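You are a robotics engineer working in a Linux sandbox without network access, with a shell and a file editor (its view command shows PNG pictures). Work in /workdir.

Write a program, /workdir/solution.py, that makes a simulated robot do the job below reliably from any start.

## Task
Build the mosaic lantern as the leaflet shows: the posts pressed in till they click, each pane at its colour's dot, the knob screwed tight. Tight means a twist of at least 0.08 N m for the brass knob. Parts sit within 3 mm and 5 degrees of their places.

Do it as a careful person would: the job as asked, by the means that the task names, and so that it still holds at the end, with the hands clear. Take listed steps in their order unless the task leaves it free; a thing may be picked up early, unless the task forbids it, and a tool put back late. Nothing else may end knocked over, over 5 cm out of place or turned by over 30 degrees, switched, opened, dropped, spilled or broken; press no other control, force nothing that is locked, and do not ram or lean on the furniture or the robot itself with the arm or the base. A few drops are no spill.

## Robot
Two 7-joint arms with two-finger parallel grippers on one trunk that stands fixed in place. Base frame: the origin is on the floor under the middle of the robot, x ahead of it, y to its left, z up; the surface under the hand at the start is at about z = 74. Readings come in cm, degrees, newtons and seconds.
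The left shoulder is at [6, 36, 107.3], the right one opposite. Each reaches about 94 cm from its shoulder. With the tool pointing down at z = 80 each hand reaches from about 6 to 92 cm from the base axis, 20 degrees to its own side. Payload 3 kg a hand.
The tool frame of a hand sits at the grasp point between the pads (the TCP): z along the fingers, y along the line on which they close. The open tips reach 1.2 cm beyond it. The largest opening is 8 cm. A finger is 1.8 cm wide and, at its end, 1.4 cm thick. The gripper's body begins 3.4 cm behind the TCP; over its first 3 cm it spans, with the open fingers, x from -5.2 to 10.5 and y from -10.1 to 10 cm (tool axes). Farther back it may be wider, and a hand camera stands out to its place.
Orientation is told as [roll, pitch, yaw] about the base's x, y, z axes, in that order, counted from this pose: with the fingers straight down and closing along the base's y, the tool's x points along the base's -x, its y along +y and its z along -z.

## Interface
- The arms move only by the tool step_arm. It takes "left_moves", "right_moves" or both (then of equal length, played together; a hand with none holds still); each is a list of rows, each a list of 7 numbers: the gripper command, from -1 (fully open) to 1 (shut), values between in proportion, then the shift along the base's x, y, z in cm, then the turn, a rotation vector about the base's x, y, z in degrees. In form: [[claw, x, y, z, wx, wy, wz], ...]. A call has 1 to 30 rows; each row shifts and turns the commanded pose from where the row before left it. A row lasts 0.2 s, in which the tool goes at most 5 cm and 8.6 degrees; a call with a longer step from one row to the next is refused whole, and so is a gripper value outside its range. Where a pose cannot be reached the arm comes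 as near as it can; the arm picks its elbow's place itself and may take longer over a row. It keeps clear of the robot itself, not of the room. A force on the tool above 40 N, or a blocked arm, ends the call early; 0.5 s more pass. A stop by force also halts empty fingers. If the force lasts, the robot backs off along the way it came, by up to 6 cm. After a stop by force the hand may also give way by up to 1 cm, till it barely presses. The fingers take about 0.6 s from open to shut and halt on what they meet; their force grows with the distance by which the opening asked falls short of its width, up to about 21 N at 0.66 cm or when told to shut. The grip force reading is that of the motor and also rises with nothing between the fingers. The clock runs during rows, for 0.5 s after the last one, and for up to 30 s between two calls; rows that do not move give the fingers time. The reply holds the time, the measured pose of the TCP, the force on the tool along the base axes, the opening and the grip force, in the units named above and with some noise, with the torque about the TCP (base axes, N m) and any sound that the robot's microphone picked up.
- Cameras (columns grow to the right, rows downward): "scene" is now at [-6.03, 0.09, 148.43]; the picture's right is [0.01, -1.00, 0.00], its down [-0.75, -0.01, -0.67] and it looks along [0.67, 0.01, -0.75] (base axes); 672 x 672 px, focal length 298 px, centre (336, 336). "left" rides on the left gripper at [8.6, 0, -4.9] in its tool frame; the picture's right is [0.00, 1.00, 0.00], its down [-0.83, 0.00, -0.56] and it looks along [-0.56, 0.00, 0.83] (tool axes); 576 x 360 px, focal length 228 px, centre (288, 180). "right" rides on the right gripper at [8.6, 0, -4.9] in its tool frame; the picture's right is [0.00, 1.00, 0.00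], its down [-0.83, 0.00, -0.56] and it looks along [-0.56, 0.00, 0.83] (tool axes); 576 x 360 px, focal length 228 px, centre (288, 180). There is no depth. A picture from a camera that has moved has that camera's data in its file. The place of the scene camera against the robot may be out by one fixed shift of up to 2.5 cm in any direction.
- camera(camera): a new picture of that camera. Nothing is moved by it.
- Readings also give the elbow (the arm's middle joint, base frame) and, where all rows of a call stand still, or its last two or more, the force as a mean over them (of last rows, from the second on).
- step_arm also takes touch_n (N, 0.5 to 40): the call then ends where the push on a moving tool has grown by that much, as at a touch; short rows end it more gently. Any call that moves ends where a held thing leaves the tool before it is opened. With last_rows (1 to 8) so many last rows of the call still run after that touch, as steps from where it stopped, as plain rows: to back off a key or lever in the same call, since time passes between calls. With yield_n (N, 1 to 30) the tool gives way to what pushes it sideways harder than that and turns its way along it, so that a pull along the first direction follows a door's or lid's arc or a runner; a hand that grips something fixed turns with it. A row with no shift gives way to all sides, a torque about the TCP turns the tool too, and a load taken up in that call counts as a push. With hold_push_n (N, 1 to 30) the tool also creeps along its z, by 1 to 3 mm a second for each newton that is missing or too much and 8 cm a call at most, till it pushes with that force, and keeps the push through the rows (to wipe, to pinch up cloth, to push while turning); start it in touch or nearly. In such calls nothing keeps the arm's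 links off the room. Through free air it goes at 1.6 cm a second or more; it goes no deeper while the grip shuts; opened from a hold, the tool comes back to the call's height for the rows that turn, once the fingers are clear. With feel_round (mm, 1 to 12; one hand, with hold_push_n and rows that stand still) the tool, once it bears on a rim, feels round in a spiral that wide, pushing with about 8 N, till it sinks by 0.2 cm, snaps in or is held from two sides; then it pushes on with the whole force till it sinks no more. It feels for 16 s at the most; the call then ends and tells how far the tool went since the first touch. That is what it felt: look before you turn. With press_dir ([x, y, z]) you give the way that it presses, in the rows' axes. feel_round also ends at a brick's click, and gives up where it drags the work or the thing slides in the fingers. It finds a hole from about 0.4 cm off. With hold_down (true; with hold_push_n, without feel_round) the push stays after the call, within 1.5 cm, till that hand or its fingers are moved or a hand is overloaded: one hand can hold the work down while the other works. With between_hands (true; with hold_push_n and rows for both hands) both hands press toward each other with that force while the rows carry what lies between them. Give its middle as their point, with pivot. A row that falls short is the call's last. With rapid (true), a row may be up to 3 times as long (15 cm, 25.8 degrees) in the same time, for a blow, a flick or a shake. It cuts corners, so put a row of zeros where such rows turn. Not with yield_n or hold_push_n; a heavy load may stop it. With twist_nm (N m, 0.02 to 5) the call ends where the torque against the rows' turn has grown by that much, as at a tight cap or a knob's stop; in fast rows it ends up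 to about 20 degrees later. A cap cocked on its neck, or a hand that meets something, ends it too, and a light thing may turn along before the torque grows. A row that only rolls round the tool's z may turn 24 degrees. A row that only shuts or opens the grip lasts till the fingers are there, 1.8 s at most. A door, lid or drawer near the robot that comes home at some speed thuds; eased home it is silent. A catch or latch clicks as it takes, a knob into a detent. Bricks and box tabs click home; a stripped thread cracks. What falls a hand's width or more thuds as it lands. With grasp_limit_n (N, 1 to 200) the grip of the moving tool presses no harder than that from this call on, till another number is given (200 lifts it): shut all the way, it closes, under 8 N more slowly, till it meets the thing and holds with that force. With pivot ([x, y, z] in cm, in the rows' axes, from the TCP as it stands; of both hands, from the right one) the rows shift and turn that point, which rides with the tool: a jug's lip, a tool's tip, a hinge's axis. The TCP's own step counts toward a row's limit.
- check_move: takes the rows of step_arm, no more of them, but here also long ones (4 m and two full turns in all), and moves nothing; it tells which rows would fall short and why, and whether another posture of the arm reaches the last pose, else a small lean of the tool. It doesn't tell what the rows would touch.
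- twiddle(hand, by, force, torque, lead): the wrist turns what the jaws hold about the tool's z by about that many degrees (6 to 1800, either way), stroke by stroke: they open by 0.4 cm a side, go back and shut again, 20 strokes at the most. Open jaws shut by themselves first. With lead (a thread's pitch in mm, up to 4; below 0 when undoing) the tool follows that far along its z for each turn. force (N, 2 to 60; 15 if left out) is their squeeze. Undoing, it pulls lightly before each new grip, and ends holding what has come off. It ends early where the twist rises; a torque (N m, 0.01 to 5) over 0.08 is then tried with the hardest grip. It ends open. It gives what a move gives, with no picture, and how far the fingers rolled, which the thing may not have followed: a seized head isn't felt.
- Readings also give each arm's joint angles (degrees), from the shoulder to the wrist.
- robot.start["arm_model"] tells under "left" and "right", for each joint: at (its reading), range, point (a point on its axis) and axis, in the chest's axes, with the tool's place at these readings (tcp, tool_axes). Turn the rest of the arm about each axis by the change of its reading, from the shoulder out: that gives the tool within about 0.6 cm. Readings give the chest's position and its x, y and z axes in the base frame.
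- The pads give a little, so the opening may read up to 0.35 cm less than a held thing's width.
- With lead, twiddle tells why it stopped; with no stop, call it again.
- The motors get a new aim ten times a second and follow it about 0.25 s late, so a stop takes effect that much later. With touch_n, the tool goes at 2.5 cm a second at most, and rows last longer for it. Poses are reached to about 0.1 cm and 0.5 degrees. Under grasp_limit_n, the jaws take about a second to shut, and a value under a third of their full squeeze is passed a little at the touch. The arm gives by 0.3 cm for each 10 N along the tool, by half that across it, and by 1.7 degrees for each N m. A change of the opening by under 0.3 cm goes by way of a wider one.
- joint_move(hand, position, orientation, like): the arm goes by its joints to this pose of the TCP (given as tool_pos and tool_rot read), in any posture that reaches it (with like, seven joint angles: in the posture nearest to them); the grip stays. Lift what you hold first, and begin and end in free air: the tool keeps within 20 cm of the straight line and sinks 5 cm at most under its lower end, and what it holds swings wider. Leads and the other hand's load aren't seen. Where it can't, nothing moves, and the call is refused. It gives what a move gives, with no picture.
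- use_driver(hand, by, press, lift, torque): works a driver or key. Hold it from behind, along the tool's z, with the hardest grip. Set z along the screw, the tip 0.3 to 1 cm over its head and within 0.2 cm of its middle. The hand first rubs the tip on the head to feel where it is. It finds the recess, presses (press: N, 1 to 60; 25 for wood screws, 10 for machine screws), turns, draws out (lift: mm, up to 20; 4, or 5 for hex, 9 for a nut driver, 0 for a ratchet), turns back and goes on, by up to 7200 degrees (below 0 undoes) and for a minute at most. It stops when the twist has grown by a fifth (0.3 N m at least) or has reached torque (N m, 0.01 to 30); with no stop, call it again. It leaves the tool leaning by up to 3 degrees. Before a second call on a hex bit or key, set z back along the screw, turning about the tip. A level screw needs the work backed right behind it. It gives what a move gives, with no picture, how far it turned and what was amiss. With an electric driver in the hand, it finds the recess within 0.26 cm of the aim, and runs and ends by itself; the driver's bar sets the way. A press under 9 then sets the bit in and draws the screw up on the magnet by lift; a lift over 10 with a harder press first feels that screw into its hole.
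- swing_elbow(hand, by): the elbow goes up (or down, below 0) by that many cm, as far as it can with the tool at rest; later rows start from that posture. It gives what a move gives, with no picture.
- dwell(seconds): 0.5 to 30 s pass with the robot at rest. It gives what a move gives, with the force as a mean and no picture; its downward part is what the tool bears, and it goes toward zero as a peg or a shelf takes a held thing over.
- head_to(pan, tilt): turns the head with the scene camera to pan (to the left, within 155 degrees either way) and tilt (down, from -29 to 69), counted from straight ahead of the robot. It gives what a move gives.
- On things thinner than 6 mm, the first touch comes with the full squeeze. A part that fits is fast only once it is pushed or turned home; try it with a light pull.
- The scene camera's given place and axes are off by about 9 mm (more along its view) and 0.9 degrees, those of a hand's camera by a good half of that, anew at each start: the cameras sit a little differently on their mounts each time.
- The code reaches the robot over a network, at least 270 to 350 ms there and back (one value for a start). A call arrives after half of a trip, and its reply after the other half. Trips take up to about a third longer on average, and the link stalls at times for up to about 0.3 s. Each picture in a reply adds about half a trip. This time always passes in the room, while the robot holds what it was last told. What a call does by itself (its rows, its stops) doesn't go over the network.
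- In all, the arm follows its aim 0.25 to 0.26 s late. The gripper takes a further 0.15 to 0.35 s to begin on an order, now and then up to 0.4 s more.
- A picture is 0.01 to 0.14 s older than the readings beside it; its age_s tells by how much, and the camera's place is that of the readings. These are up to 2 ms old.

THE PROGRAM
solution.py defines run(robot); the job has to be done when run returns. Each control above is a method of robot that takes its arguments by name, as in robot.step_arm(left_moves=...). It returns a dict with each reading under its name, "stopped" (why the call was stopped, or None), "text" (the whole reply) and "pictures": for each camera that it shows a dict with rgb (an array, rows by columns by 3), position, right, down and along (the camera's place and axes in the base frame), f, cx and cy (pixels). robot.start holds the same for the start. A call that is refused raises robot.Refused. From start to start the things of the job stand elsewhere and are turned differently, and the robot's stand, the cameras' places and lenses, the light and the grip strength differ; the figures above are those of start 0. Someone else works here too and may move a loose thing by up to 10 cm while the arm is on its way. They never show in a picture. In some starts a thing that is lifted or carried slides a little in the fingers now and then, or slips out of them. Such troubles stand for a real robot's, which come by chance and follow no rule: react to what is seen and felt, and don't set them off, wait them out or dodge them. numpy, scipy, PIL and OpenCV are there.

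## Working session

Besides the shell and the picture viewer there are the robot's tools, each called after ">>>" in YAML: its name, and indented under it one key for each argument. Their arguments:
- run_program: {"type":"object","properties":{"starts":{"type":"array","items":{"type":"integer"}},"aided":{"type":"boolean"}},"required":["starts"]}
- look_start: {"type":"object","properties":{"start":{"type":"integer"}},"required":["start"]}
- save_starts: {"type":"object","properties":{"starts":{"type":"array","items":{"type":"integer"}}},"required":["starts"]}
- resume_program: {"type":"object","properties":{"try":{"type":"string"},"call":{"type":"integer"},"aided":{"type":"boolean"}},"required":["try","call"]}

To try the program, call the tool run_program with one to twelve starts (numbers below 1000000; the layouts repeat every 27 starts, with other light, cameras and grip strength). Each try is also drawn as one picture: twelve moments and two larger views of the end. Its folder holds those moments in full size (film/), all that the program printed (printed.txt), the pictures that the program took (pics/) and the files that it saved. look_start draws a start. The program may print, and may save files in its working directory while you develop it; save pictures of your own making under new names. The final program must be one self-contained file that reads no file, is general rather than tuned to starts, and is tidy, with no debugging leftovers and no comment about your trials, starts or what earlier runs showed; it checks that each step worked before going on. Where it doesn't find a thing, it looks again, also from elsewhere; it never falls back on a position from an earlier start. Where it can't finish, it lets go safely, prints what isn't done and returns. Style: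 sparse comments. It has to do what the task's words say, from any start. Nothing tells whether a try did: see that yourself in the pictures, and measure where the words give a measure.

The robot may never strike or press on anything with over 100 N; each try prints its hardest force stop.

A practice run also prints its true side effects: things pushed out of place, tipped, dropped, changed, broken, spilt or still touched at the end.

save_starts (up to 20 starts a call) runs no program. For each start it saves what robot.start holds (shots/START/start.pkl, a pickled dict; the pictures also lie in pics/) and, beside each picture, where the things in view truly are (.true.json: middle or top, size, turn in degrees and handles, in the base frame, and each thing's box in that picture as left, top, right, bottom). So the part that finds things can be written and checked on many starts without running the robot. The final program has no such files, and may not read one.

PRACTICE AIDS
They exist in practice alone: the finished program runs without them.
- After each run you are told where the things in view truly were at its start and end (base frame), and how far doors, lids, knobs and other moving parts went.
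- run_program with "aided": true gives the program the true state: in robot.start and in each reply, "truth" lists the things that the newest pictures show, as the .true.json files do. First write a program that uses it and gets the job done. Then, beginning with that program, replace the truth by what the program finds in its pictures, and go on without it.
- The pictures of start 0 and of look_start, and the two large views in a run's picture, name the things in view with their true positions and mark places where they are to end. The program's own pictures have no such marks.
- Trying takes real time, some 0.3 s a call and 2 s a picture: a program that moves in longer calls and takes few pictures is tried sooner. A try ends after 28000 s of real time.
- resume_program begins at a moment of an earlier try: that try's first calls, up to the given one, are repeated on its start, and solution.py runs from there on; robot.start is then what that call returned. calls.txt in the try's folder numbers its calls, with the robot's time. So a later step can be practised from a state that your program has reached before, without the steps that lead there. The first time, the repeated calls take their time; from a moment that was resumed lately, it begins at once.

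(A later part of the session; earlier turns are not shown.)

>>> run_program:
  starts: [64,65,66,67,68,69,70,71,72,73,74,75]

```text
start 64: the program ran to its end; ended at 908 s after 377 calls; force stops 0; side effects: none; picture: runs/044_start64/film.png
truly, at the start (base frame, cm): lantern base middle [76.0, 4.0, 74.9], turned -90.0 degrees; pillar candle middle [58.4, -6.4, 77.3], turned 135.0 degrees; lantern roof middle [79.4, -11.3, 77.2], turned -90.0 degrees; yellow mosaic pane middle [82.9, 35.4, 79.4], turned 0.0 degrees; green mosaic pane middle [82.9, 39.0, 79.4], turned 0.0 degrees; purple mosaic pane middle [82.9, 31.8, 79.4], turned 0.0 degrees; yellow mosaic pane middle [82.9, 24.6, 79.4], turned 0.0 degrees; green mosaic pane middle [82.9, 21.0, 79.4], turned 0.0 degrees; purple mosaic pane middle [82.9, 28.2, 79.4], turned 0.0 degrees; brass knob middle [57.6, -17.4, 75.3], turned 54.0 degrees; brass post middle [64.8, 36.7, 79.8], turned -97.0 degrees; brass post middle [64.1, 31.8, 79.8], turned -97.0 degrees; brass post middle [63.5, 26.8, 79.8], turned -97.0 degrees; brass post middle [69.7, 36.1, 79.8], turned -97.0 degrees; brass post middle [69.1, 31.1, 79.8], turned -97.0 degrees; brass post middle [68.5, 26.2, 79.8], turned -97.0 degrees
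truly, at the end (base frame, cm): lantern base middle [68.2, 4.0, 74.9], turned -93.0 degrees; pillar candle middle [68.1, 4.0, 77.9], turned 120.0 degrees; lantern roof middle [68.2, 4.0, 87.4], turned -91.0 degrees; yellow mosaic pane middle [70.6, -0.7, 79.6], turned 28.0 degrees; green mosaic pane middle [73.4, 3.8, 79.6], turned -93.0 degrees; purple mosaic pane middle [71.0, 8.4, 79.6], turned -33.0 degrees; yellow mosaic pane middle [65.8, 8.6, 79.6], turned 27.0 degrees; green mosaic pane middle [63.1, 4.3, 79.6], turned -92.0 degrees; purple mosaic pane middle [65.4, -0.4, 79.6], turned -33.0 degrees; brass knob middle [68.2, 4.0, 91.2], turned 71.0 degrees; brass post middle [67.9, -2.0, 79.9], turned -123.0 degrees; brass post middle [73.6, 6.7, 79.9], turned -123.0 degrees; brass post middle [73.3, 0.7, 79.9], turned -123.0 degrees; brass post middle [63.2, 7.2, 79.9], turned -123.0 degrees; brass post middle [62.9, 1.2, 79.9], turned -92.0 degrees; brass post middle [68.5, 10.0, 79.9], turned -92.0 degrees
The lantern is built.

start 65: the program ran to its end; ended at 900 s after 360 calls; force stops 0; side effects: none; picture: runs/044_start65/film.png
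truly, at the start (base frame, cm): lantern base middle [74.7, -5.9, 74.9], turned -97.0 degrees; pillar candle middle [58.2, 2.5, 77.3], turned 58.0 degrees; lantern roof middle [76.6, -28.2, 77.2], turned -70.0 degrees; yellow mosaic pane middle [82.9, 21.3, 79.4], turned 0.0 degrees; green mosaic pane middle [82.9, 24.9, 79.4], turned 0.0 degrees; purple mosaic pane middle [82.9, 17.7, 79.4], turned 0.0 degrees; yellow mosaic pane middle [82.9, 10.5, 79.4], turned 0.0 degrees; green mosaic pane middle [82.9, 6.9, 79.4], turned 0.0 degrees; purple mosaic pane middle [82.9, 14.1, 79.4], turned 0.0 degrees; brass knob middle [60.0, -17.1, 75.3], turned 172.0 degrees; brass post middle [65.6, 21.2, 79.8], turned -98.0 degrees; brass post middle [64.9, 16.2, 79.8], turned -98.0 degrees; brass post middle [64.3, 11.3, 79.8], turned -98.0 degrees; brass post middle [70.6, 20.5, 79.8], turned -98.0 degrees; brass post middle [69.9, 15.6, 79.8], turned -98.0 degrees; brass post middle [69.2, 10.6, 79.8], turned -98.0 degrees
truly, at the end (base frame, cm): lantern base middle [65.3, -1.9, 74.9], turned -94.0 degrees; pillar candle middle [65.2, -1.9, 77.9], turned 52.0 degrees; lantern roof middle [65.3, -2.0, 87.4], turned -33.0 degrees; yellow mosaic pane middle [67.5, -6.6, 79.6], turned 26.0 degrees; green mosaic pane middle [70.5, -2.3, 79.6], turned -94.0 degrees; purple mosaic pane middle [68.2, 2.3, 79.6], turned -34.0 degrees; yellow mosaic pane middle [63.0, 2.7, 79.6], turned 26.0 degrees; green mosaic pane middle [60.1, -1.6, 79.6], turned -94.0 degrees; purple mosaic pane middle [62.4, -6.2, 79.6], turned -34.0 degrees; brass knob middle [65.3, -2.0, 91.2], turned 172.0 degrees; brass post middle [70.3, -5.3, 79.9], turned -94.0 degrees; brass post middle [70.7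, 0.7, 79.9], turned -93.0 degrees; brass post middle [64.9, -7.9, 79.9], turned -114.0 degrees; brass post middle [65.7, 4.1, 79.9], turned -94.0 degrees; brass post middle [59.9, -4.5, 79.9], turned -94.0 degrees; brass post middle [60.3, 1.4, 79.9], turned -79.0 degrees
The lantern is built.

start 66: the program ran to its end; ended at 938 s after 391 calls; force stops 0; side effects: none; picture: runs/044_start66/film.png
truly, at the start (base frame, cm): lantern base middle [75.2, -6.9, 74.9], turned -98.0 degrees; pillar candle middle [55.3, 5.9, 77.3], turned 168.0 degrees; lantern roof middle [75.8, -27.8, 77.2], turned -64.0 degrees; yellow mosaic pane middle [82.9, 21.3, 79.4], turned 0.0 degrees; green mosaic pane middle [82.9, 24.9, 79.4], turned 0.0 degrees; purple mosaic pane middle [82.9, 17.7, 79.4], turned 0.0 degrees; yellow mosaic pane middle [82.9, 10.5, 79.4], turned 0.0 degrees; green mosaic pane middle [82.9, 6.9, 79.4], turned 0.0 degrees; purple mosaic pane middle [82.9, 14.1, 79.4], turned 0.0 degrees; brass knob middle [59.3, -20.3, 75.3], turned -115.0 degrees; brass post middle [63.8, 19.4, 79.8], turned -94.0 degrees; brass post middle [63.4, 14.4, 79.8], turned -94.0 degrees; brass post middle [63.1, 9.5, 79.8], turned -94.0 degrees; brass post middle [68.8, 19.1, 79.8], turned -94.0 degrees; brass post middle [68.4, 14.1, 79.8], turned -94.0 degrees; brass post middle [68.0, 9.1, 79.8], turned -94.0 degrees
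truly, at the end (base frame, cm): lantern base middle [64.4, -3.2, 74.9], turned -100.0 degrees; pillar candle middle [64.4, -3.3, 77.9], turned 159.0 degrees; lantern roof middle [64.4, -3.2, 87.4], turned -40.0 degrees; yellow mosaic pane middle [66.2, -8.1, 79.6], turned 20.0 degrees; green mosaic pane middle [69.5, -4.2, 79.6], turned -100.0 degrees; purple mosaic pane middle [67.7, 0.7, 79.6], turned -40.0 degrees; yellow mosaic pane middle [62.6, 1.7, 79.6], turned 20.0 degrees; green mosaic pane middle [59.3, -2.4, 79.6], turned -100.0 degrees; purple mosaic pane middle [61.1, -7.2, 79.6], turned -40.0 degrees; brass knob middle [64.4, -3.2, 91.2], turned -110.0 degrees; brass post middle [69.0, -7.1, 79.9], turned -85.0 degrees; brass post middle [70.0, -1.2, 79.9], turned -99.0 degrees; brass post middle [63.3, -9.1, 79.9], turned -115.0 degrees; brass post middle [65.4, 2.7, 79.9], turned -100.0 degrees; brass post middle [58.7, -5.3, 79.9], turned -100.0 degrees; brass post middle [59.8, 0.6, 79.9], turned -84.0 degrees
The lantern is built.

start 67: the program ran to its end; ended at 906 s after 356 calls; force stops 0; side effects: none; picture: runs/044_start67/film.png
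truly, at the start (base frame, cm): lantern base middle [76.7, -0.8, 74.9], turned -92.0 degrees; pillar candle middle [60.9, -6.6, 77.3], turned 11.0 degrees; lantern roof middle [79.4, -18.4, 77.2], turned -90.0 degrees; yellow mosaic pane middle [82.9, 28.4, 79.4], turned 0.0 degrees; green mosaic pane middle [82.9, 32.0, 79.4], turned 0.0 degrees; purple mosaic pane middle [82.9, 24.8, 79.4], turned 0.0 degrees; yellow mosaic pane middle [82.9, 17.6, 79.4], turned 0.0 degrees; green mosaic pane middle [82.9, 14.0, 79.4], turned 0.0 degrees; purple mosaic pane middle [82.9, 21.2, 79.4], turned 0.0 degrees; brass knob middle [57.4, -22.3, 75.3], turned -7.0 degrees; brass post middle [62.6, 27.1, 79.8], turned -89.0 degrees; brass post middle [62.6, 22.1, 79.8], turned -89.0 degrees; brass post middle [62.7, 17.1, 79.8], turned -89.0 degrees; brass post middle [67.6, 27.2, 79.8], turned -89.0 degrees; brass post middle [67.6, 22.2, 79.8], turned -89.0 degrees; brass post middle [67.7, 17.2, 79.8], turned -89.0 degrees
truly, at the end (base frame, cm): lantern base middle [68.2, 3.0, 74.9], turned -90.0 degrees; pillar candle middle [68.2, 3.1, 77.9], turned -5.0 degrees; lantern roof middle [68.2, 3.0, 87.4], turned -90.0 degrees; yellow mosaic pane middle [70.8, -1.4, 79.6], turned 30.0 degrees; green mosaic pane middle [73.4, 3.1, 79.6], turned -90.0 degrees; purple mosaic pane middle [70.8, 7.5, 79.6], turned -30.0 degrees; yellow mosaic pane middle [65.6, 7.5, 79.6], turned 30.0 degrees; green mosaic pane middle [63.0, 3.0, 79.6], turned -89.0 degrees; purple mosaic pane middle [65.7, -1.5, 79.6], turned -30.0 degrees; brass knob middle [68.2, 3.0, 91.2], turned -7.0 degrees; brass post middle [73.4, 0.0, 79.9], turned -90.0 degrees; brass post middle [73.4, 6.0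, 79.9], turned -89.0 degrees; brass post middle [68.2, -3.0, 79.9], turned -105.0 degrees; brass post middle [68.2, 9.0, 79.9], turned -90.0 degrees; brass post middle [63.0, 0.0, 79.9], turned -90.0 degrees; brass post middle [63.0, 6.0, 79.9], turned -89.0 degrees
Trouble: the purple pane slipped out of the fingers
The lantern is built.

start 68: the program ran to its end; ended at 863 s after 327 calls; force stops 0; side effects: none; picture: runs/044_start68/film.png
truly, at the start (base frame, cm): lantern base middle [76.7, 3.7, 74.9], turned -78.0 degrees; pillar candle middle [59.5, 11.8, 77.3], turned -44.0 degrees; lantern roof middle [79.4, -11.3, 77.2], turned -90.0 degrees; yellow mosaic pane middle [82.9, 35.4, 79.4], turned 0.0 degrees; green mosaic pane middle [82.9, 39.0, 79.4], turned 0.0 degrees; purple mosaic pane middle [82.9, 31.8, 79.4], turned 0.0 degrees; yellow mosaic pane middle [82.9, 24.6, 79.4], turned 0.0 degrees; green mosaic pane middle [82.9, 21.0, 79.4], turned 0.0 degrees; purple mosaic pane middle [82.9, 28.2, 79.4], turned 0.0 degrees; brass knob middle [56.0, -12.9, 75.3], turned -170.0 degrees; brass post middle [63.0, 35.9, 79.8], turned -90.0 degrees; brass post middle [63.0, 30.9, 79.8], turned -90.0 degrees; brass post middle [63.0, 25.9, 79.8], turned -90.0 degrees; brass post middle [68.0, 35.9, 79.8], turned -90.0 degrees; brass post middle [68.0, 30.9, 79.8], turned -90.0 degrees; brass post middle [68.0, 25.9, 79.8], turned -90.0 degrees
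truly, at the end (base frame, cm): lantern base middle [68.3, 3.9, 74.9], turned -79.0 degrees; pillar candle middle [68.2, 3.9, 77.9], turned -45.0 degrees; lantern roof middle [68.3, 3.8, 87.4], turned -78.0 degrees; yellow mosaic pane middle [71.7, -0.1, 79.6], turned 41.0 degrees; green mosaic pane middle [73.4, 4.8, 79.6], turned -79.0 degrees; purple mosaic pane middle [66.5, -1.0, 79.6], turned -19.0 degrees; yellow mosaic pane middle [64.8, 7.8, 79.6], turned 41.0 degrees; green mosaic pane middle [63.1, 2.9, 79.6], turned -79.0 degrees; purple mosaic pane middle [69.9, 8.9, 79.6], turned -19.0 degrees; brass knob middle [68.3, 3.8, 91.2], turned -158.0 degrees; brass post middle [73.9, 1.9, 79.9], turned -79.0 degrees; brass post middle [69.4, -2.0, 79.9], turned -109.0 degrees; brass post middle [72.8, 7.8, 79.9], turned -109.0 degrees; brass post middle [63.7, 0.0, 79.9], turned -94.0 degrees; brass post middle [67.1, 9.8, 79.9], turned -79.0 degrees; brass post middle [62.6, 5.9, 79.9], turned -94.0 degrees
The lantern is built.

start 69: the program ran to its end; ended at 1118 s after 463 calls; force stops 0; side effects: none; picture: runs/044_start69/film.png
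truly, at the start (base frame, cm): lantern base middle [76.4, -1.5, 74.9], turned -96.0 degrees; pillar candle middle [65.8, 8.2, 77.3], turned 70.0 degrees; lantern roof middle [79.4, -18.4, 77.2], turned -90.0 degrees; yellow mosaic pane middle [83.9, 28.3, 79.4], turned 0.0 degrees; green mosaic pane middle [83.9, 31.9, 79.4], turned 0.0 degrees; purple mosaic pane middle [83.9, 24.7, 79.4], turned 0.0 degrees; yellow mosaic pane middle [83.9, 17.5, 79.4], turned 0.0 degrees; green mosaic pane middle [83.8, 13.9, 79.4], turned 0.0 degrees; purple mosaic pane middle [83.9, 21.1, 79.4], turned 0.0 degrees; brass knob middle [62.1, -23.7, 75.3], turned -97.0 degrees; brass post middle [62.0, 24.8, 79.8], turned -52.0 degrees; brass post middle [65.0, 20.8, 79.8], turned -52.0 degrees; brass post middle [68.1, 16.9, 79.8], turned -52.0 degrees; brass post middle [65.9, 27.9, 79.8], turned -52.0 degrees; brass post middle [69.0, 23.9, 79.8], turned -52.0 degrees; brass post middle [72.0, 19.9, 79.8], turned -52.0 degrees
truly, at the end (base frame, cm): lantern base middle [68.5, 3.2, 74.9], turned -96.0 degrees; pillar candle middle [68.5, 3.2, 77.9], turned 63.0 degrees; lantern roof middle [68.6, 3.2, 87.4], turned -96.0 degrees; yellow mosaic pane middle [70.7, -1.5, 79.6], turned 24.0 degrees; green mosaic pane middle [73.7, 2.7, 79.6], turned -96.0 degrees; purple mosaic pane middle [71.5, 7.5, 79.6], turned -36.0 degrees; yellow mosaic pane middle [66.4, 8.0, 79.6], turned 24.0 degrees; green mosaic pane middle [63.3, 3.7, 79.6], turned -96.0 degrees; purple mosaic pane middle [65.5, -0.9, 79.6], turned -36.0 degrees; brass knob middle [68.6, 3.2, 91.2], turned -69.0 degrees; brass post middle [73.4, -0.3, 79.9], turned -72.0 degrees; brass post middle [67.9,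 -2.7, 79.9], turned -80.0 degrees; brass post middle [63.1, 0.8, 79.9], turned -81.0 degrees; brass post middle [74.0, 5.7, 79.9], turned -50.0 degrees; brass post middle [69.1, 9.2, 79.9], turned -50.0 degrees; brass post middle [63.7, 6.7, 79.9], turned -66.0 degrees
Trouble: the post slipped out of the fingers
Trouble: the purple pane slipped out of the fingers
The lantern is built.

start 70: the program ran to its end; ended at 2605 s after 1084 calls; force stops 0; side effects: none; picture: runs/044_start70/film.png
truly, at the start (base frame, cm): lantern base middle [76.4, 1.6, 74.9], turned -90.0 degrees; pillar candle middle [59.2, -6.1, 77.3], turned 86.0 degrees; lantern roof middle [79.9, -22.0, 77.2], turned -121.0 degrees; yellow mosaic pane middle [78.6, 29.7, 79.4], turned 20.0 degrees; green mosaic pane middle [77.3, 33.0, 79.4], turned 20.0 degrees; purple mosaic pane middle [79.8, 26.3, 79.4], turned 20.0 degrees; yellow mosaic pane middle [82.4, 19.5, 79.4], turned 20.0 degrees; green mosaic pane middle [83.6, 16.2, 79.4], turned 20.0 degrees; purple mosaic pane middle [81.1, 22.9, 79.4], turned 20.0 degrees; brass knob middle [66.8, -10.6, 75.3], turned 64.0 degrees; brass post middle [65.1, 22.3, 79.8], turned -125.0 degrees; brass post middle [62.2, 18.3, 79.8], turned -125.0 degrees; brass post middle [59.3, 14.2, 79.8], turned -125.0 degrees; brass post middle [69.2, 19.5, 79.8], turned -125.0 degrees; brass post middle [66.3, 15.4, 79.8], turned -125.0 degrees; brass post middle [63.4, 11.3, 79.8], turned -125.0 degrees
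truly, at the end (base frame, cm): lantern base middle [65.2, -1.8, 74.9], turned -90.0 degrees; pillar candle middle [65.1, -1.8, 77.9], turned 87.0 degrees; lantern roof middle [79.9, -22.0, 77.2], turned -121.0 degrees; yellow mosaic pane middle [63.7, 1.4, 78.0], turned -64.0 degrees; green mosaic pane middle [70.4, -1.8, 79.6], turned -90.0 degrees; purple mosaic pane middle [79.9, 26.2, 79.4], turned 20.0 degrees; yellow mosaic pane middle [67.8, -6.3, 79.6], turned 30.0 degrees; green mosaic pane middle [64.6, -24.0, 76.2], turned 39.0 degrees; purple mosaic pane middle [81.0, 23.2, 79.4], turned 21.0 degrees; brass knob middle [67.6, -17.6, 75.3], turned 65.0 degrees; brass post middle [70.4, 1.2, 79.9], turned -135.0 degrees; brass post middle [65.2, -7.8, 79.9], turned -120.0 degrees; brass post middle [70.4, -4.8, 79.9], turned -153.0 degrees; brass post middle [60.0, 1.2, 79.9], turned -135.0 degrees; brass post middle [65.2, 4.2, 79.9], turned -177.0 degrees; brass post middle [60.0, -4.8, 79.9], turned -120.0 degrees
Trouble: the post slipped out of the fingers
Trouble: the yellow pane slipped out of the fingers
Trouble: the green pane does not go in
Trouble: the green pane does not go in
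Trouble: the green pane does not go in
Trouble: the green pane slipped out of the fingers
Trouble: the green pane does not go in
Trouble: the green pane does not go in
Trouble: the green pane does not go in
Trouble: the green pane does not go in
Trouble: the green pane cannot be gripped
Trouble: the green pane does not go in
Not fitted: green pane, purple pane, purple pane, yellow pane, roof, knob

start 71: the program ran to its end; ended at 903 s after 378 calls; force stops 0; side effects: none; picture: runs/044_start71/film.png
truly, at the start (base frame, cm): lantern base middle [76.6, 0.7, 74.9], turned -90.0 degrees; pillar candle middle [69.4, -17.9, 77.3], turned -14.0 degrees; lantern roof middle [84.9, -23.6, 77.2], turned -48.0 degrees; yellow mosaic pane middle [82.9, 28.4, 79.4], turned 0.0 degrees; green mosaic pane middle [82.9, 32.0, 79.4], turned 0.0 degrees; purple mosaic pane middle [82.9, 24.8, 79.4], turned 0.0 degrees; yellow mosaic pane middle [82.9, 17.6, 79.4], turned 0.0 degrees; green mosaic pane middle [82.9, 14.0, 79.4], turned 0.0 degrees; purple mosaic pane middle [82.9, 21.2, 79.4], turned 0.0 degrees; brass knob middle [62.3, -12.3, 75.3], turned -79.0 degrees; brass post middle [65.1, 25.1, 79.8], turned -94.0 degrees; brass post middle [64.8, 20.1, 79.8], turned -94.0 degrees; brass post middle [64.5, 15.1, 79.8], turned -94.0 degrees; brass post middle [70.1, 24.8, 79.8], turned -94.0 degrees; brass post middle [69.8, 19.8, 79.8], turned -94.0 degrees; brass post middle [69.5, 14.8, 79.8], turned -94.0 degrees
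truly, at the end (base frame, cm): lantern base middle [67.9, 3.0, 74.9], turned -92.0 degrees; pillar candle middle [67.8, 3.0, 77.9], turned -14.0 degrees; lantern roof middle [67.9, 3.0, 87.4], turned -31.0 degrees; yellow mosaic pane middle [70.3, -1.7, 79.6], turned 28.0 degrees; green mosaic pane middle [73.1, 2.8, 79.6], turned -92.0 degrees; purple mosaic pane middle [70.7, 7.4, 79.6], turned -32.0 degrees; yellow mosaic pane middle [65.5, 7.5, 79.6], turned 28.0 degrees; green mosaic pane middle [62.7, 3.2, 79.6], turned -92.0 degrees; purple mosaic pane middle [65.1, -1.4, 79.6], turned -32.0 degrees; brass knob middle [67.9, 3.0, 91.2], turned -79.0 degrees; brass post middle [73.0, -0.2, 79.9], turned -92.0 degrees; brass post middle [73.2, 5.8, 79.9], turned -92.0 degrees; brass post middle [67.7, -3.0, 79.9], turned -108.0 degrees; brass post middle [68.1, 9.0, 79.9], turned -93.0 degrees; brass post middle [62.6, 0.2, 79.9], turned -92.0 degrees; brass post middle [62.8, 6.2, 79.9], turned -77.0 degrees
The lantern is built.

start 72: the program ran to its end; ended at 935 s after 386 calls; force stops 0; side effects: none; picture: runs/044_start72/film.png
truly, at the start (base frame, cm): lantern base middle [76.4, 8.7, 74.9], turned -90.0 degrees; pillar candle middle [64.8, -0.8, 77.3], turned 45.0 degrees; lantern roof middle [72.4, -19.5, 77.2], turned -37.0 degrees; yellow mosaic pane middle [82.9, 35.4, 79.4], turned 0.0 degrees; green mosaic pane middle [82.9, 39.0, 79.4], turned 0.0 degrees; purple mosaic pane middle [82.9, 31.8, 79.4], turned 0.0 degrees; yellow mosaic pane middle [82.9, 24.6, 79.4], turned 0.0 degrees; green mosaic pane middle [82.9, 21.0, 79.4], turned 0.0 degrees; purple mosaic pane middle [82.9, 28.2, 79.4], turned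 0.0 degrees; brass knob middle [59.2, -2.7, 75.3], turned -115.0 degrees; brass post middle [67.0, 35.5, 79.8], turned -112.0 degrees; brass post middle [65.1, 30.8, 79.8], turned -112.0 degrees; brass post middle [63.2, 26.2, 79.8], turned -112.0 degrees; brass post middle [71.6, 33.6, 79.8], turned -112.0 degrees; brass post middle [69.7, 28.9, 79.8], turned -112.0 degrees; brass post middle [67.8, 24.3, 79.8], turned -112.0 degrees
truly, at the end (base frame, cm): lantern base middle [62.7, 11.6, 74.9], turned -90.0 degrees; pillar candle middle [62.6, 11.6, 77.9], turned 44.0 degrees; lantern roof middle [62.7, 11.6, 87.4], turned -28.0 degrees; yellow mosaic pane middle [65.2, 7.0, 79.6], turned 30.0 degrees; green mosaic pane middle [67.9, 11.6, 79.6], turned -90.0 degrees; purple mosaic pane middle [65.3, 16.1, 79.6], turned -30.0 degrees; yellow mosaic pane middle [60.0, 16.1, 79.6], turned 30.0 degrees; green mosaic pane middle [57.4, 11.6, 79.6], turned -90.0 degrees; purple mosaic pane middle [59.9, 6.9, 79.6], turned -30.0 degrees; brass knob middle [62.7, 11.6, 91.2], turned -113.0 degrees; brass post middle [62.6, 5.6, 79.9], turned -120.0 degrees; brass post middle [67.9, 14.6, 79.9], turned -120.0 degrees; brass post middle [67.8, 8.6, 79.9], turned -165.0 degrees; brass post middle [57.5, 14.6, 79.9], turned -120.0 degrees; brass post middle [57.5, 8.6, 79.9], turned -105.0 degrees; brass post middle [62.7, 17.6, 79.9], turned -104.0 degrees
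The lantern is built.

start 73: the program ran to its end; ended at 871 s after 358 calls; force stops 0; side effects: none; picture: runs/044_start73/film.png
truly, at the start (base frame, cm): lantern base middle [77.0, -2.0, 74.9], turned -93.0 degrees; pillar candle middle [60.0, -12.3, 77.3], turned -138.0 degrees; lantern roof middle [79.4, -18.4, 77.2], turned -90.0 degrees; yellow mosaic pane middle [82.8, 28.0, 79.4], turned 5.0 degrees; green mosaic pane middle [82.5, 31.5, 79.4], turned 5.0 degrees; purple mosaic pane middle [83.1, 24.4, 79.4], turned 5.0 degrees; yellow mosaic pane middle [83.7, 17.2, 79.4], turned 5.0 degrees; green mosaic pane middle [84.0, 13.6, 79.4], turned 5.0 degrees; purple mosaic pane middle [83.4, 20.8, 79.4], turned 5.0 degrees; brass knob middle [64.7, -28.9, 75.3], turned 115.0 degrees; brass post middle [61.7, 29.2, 79.8], turned -84.0 degrees; brass post middle [62.3, 24.2, 79.8], turned -84.0 degrees; brass post middle [62.8, 19.2, 79.8], turned -84.0 degrees; brass post middle [66.7, 29.7, 79.8], turned -84.0 degrees; brass post middle [67.2, 24.7, 79.8], turned -84.0 degrees; brass post middle [67.7, 19.7, 79.8], turned -84.0 degrees
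truly, at the end (base frame, cm): lantern base middle [68.1, 3.3, 74.9], turned -91.0 degrees; pillar candle middle [68.1, 3.3, 77.9], turned -141.0 degrees; lantern roof middle [68.1, 3.3, 87.4], turned -91.0 degrees; yellow mosaic pane middle [70.6, -1.3, 79.6], turned 29.0 degrees; green mosaic pane middle [73.3, 3.3, 79.6], turned -91.0 degrees; purple mosaic pane middle [70.8, 7.8, 79.6], turned -31.0 degrees; yellow mosaic pane middle [65.6, 7.8, 79.6], turned 29.0 degrees; green mosaic pane middle [62.9, 3.4, 79.6], turned -91.0 degrees; purple mosaic pane middle [65.4, -1.2, 79.6], turned -31.0 degrees; brass knob middle [68.1, 3.3, 91.2], turned 130.0 degrees; brass post middle [73.3, 0.2, 79.9], turned -75.0 degrees; brass post middle [73.4, 6.2, 79.9], turned -90.0 degrees; brass post middle [68.1, -2.7, 79.9], turned -107.0 degrees; brass post middle [68.2, 9.3, 79.9], turned -76.0 degrees; brass post middle [62.9, 0.3, 79.9], turned -91.0 degrees; brass post middle [63.0, 6.3, 79.9], turned -90.0 degrees
The lantern is built.

start 74: the program ran to its end; ended at 846 s after 353 calls; force stops 0; side effects: none; picture: runs/044_start74/film.png
truly, at the start (base frame, cm): lantern base middle [76.4, 8.7, 74.9], turned -90.0 degrees; pillar candle middle [56.3, 5.6, 77.3], turned -152.0 degrees; lantern roof middle [70.7, -14.0, 77.2], turned 46.0 degrees; yellow mosaic pane middle [82.9, 35.4, 79.4], turned 0.0 degrees; green mosaic pane middle [82.9, 39.0, 79.4], turned 0.0 degrees; purple mosaic pane middle [82.9, 31.8, 79.4], turned 0.0 degrees; yellow mosaic pane middle [82.9, 24.6, 79.4], turned 0.0 degrees; green mosaic pane middle [82.9, 21.0, 79.4], turned 0.0 degrees; purple mosaic pane middle [82.9, 28.2, 79.4], turned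 0.0 degrees; brass knob middle [57.3, -12.8, 75.3], turned -13.0 degrees; brass post middle [63.0, 31.2, 79.8], turned -125.0 degrees; brass post middle [60.2, 27.1, 79.8], turned -125.0 degrees; brass post middle [57.4, 22.9, 79.8], turned -125.0 degrees; brass post middle [67.2, 28.3, 79.8], turned -125.0 degrees; brass post middle [64.3, 24.2, 79.8], turned -125.0 degrees; brass post middle [61.5, 20.1, 79.8], turned -125.0 degrees
truly, at the end (base frame, cm): lantern base middle [68.3, 4.0, 74.9], turned -94.0 degrees; pillar candle middle [68.3, 4.0, 77.9], turned -151.0 degrees; lantern roof middle [68.3, 4.0, 87.4], turned 88.0 degrees; yellow mosaic pane middle [70.6, -0.6, 79.6], turned 26.0 degrees; green mosaic pane middle [73.5, 3.6, 79.6], turned -94.0 degrees; purple mosaic pane middle [71.2, 8.3, 79.6], turned -34.0 degrees; yellow mosaic pane middle [66.0, 8.7, 79.6], turned 26.0 degrees; green mosaic pane middle [63.1, 4.4, 79.6], turned -94.0 degrees; purple mosaic pane middle [65.4, -0.3, 79.6], turned -34.0 degrees; brass knob middle [68.3, 4.0, 91.2], turned -1.0 degrees; brass post middle [68.0, -2.0, 79.9], turned -123.0 degrees; brass post middle [73.7, 6.7, 79.9], turned -154.0 degrees; brass post middle [73.3, 0.7, 79.9], turned -169.0 degrees; brass post middle [63.3, 7.3, 79.9], turned -138.0 degrees; brass post middle [63.0, 1.3, 79.9], turned 176.0 degrees; brass post middle [68.7, 10.0, 79.9], turned -153.0 degrees
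The lantern is built.

start 75: the program ran to its end; ended at 992 s after 436 calls; force stops 0; side effects: none; picture: runs/044_start75/film.png
truly, at the start (base frame, cm): lantern base middle [78.4, 2.7, 74.9], turned -86.0 degrees; pillar candle middle [61.0, 5.9, 77.3], turned 81.0 degrees; lantern roof middle [83.0, -14.8, 77.2], turned -90.0 degrees; yellow mosaic pane middle [85.8, 33.5, 79.4], turned 2.0 degrees; green mosaic pane middle [85.7, 37.1, 79.4], turned 2.0 degrees; purple mosaic pane middle [86.0, 29.9, 79.4], turned 2.0 degrees; yellow mosaic pane middle [86.2, 22.7, 79.4], turned 2.0 degrees; green mosaic pane middle [86.4, 19.1, 79.4], turned 2.0 degrees; purple mosaic pane middle [86.1, 26.3, 79.4], turned 2.0 degrees; brass knob middle [62.9, -25.4, 75.3], turned -107.0 degrees; brass post middle [71.9, 32.0, 79.8], turned -111.0 degrees; brass post middle [70.1, 27.3, 79.8], turned -111.0 degrees; brass post middle [68.3, 22.6, 79.8], turned -111.0 degrees; brass post middle [76.5, 30.2, 79.8], turned -111.0 degrees; brass post middle [74.8, 25.5, 79.8], turned -111.0 degrees; brass post middle [73.0, 20.8, 79.8], turned -111.0 degrees
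truly, at the end (base frame, cm): lantern base middle [68.3, 3.4, 74.9], turned -84.0 degrees; pillar candle middle [68.2, 3.4, 77.9], turned 69.0 degrees; lantern roof middle [68.3, 3.4, 87.4], turned -83.0 degrees; yellow mosaic pane middle [71.3, -0.8, 79.6], turned 36.0 degrees; green mosaic pane middle [73.4, 3.9, 79.6], turned -84.0 degrees; purple mosaic pane middle [66.1, -1.2, 79.6], turned -24.0 degrees; yellow mosaic pane middle [65.2, 7.7, 79.6], turned 36.0 degrees; green mosaic pane middle [63.1, 2.9, 79.6], turned -84.0 degrees; purple mosaic pane middle [70.4, 8.1, 79.6], turned -24.0 degrees; brass knob middle [68.3, 3.4, 91.2], turned -85.0 degrees; brass post middle [73.1, 6.9, 79.9], turned -129.0 degrees; brass post middle [68.8, -2.5, 79.9], turned -114.0 degrees; brass post middle [73.7, 1.0, 79.9], turned -159.0 degrees; brass post middle [62.8, 5.9, 79.9], turned -114.0 degrees; brass post middle [67.7, 9.4, 79.9], turned -99.0 degrees; brass post middle [63.4, 0.0, 79.9], turned -114.0 degrees
The lantern is built.
```

```bash
cd /workdir; cp -r src /tmp/src_044; ls runs | tail -15; cat runs/044_start70/printed.txt | head -100; wc -l src/*.py solution.py
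```

```text
041_start63
042_start61
043_start61
044_start64
044_start65
044_start66
044_start67
044_start68
044_start69
044_start70
044_start71
044_start72
044_start73
044_start74
044_start75
Trouble: the post slipped out of the fingers
Trouble: the yellow pane slipped out of the fingers
Trouble: the green pane does not go in
Trouble: the green pane does not go in
Trouble: the green pane does not go in
Trouble: the green pane slipped out of the fingers
Trouble: the green pane does not go in
Trouble: the green pane does not go in
Trouble: the green pane does not go in
Trouble: the green pane does not go in
Trouble: the green pane cannot be gripped
Trouble: the green pane does not go in
Not fitted: green pane, purple pane, purple pane, yellow pane, roof, knob
   243 src/a_geom.py
   212 src/b_vision.py
   212 src/b_wshape.py
   222 src/c_arm.py
   199 src/d_1scene.py
   351 src/d_2hands.py
   150 src/d_3rescue.py
   227 src/d_4job.py
    75 src/z_debug.py
  1816 solution.py
  3707 total
```

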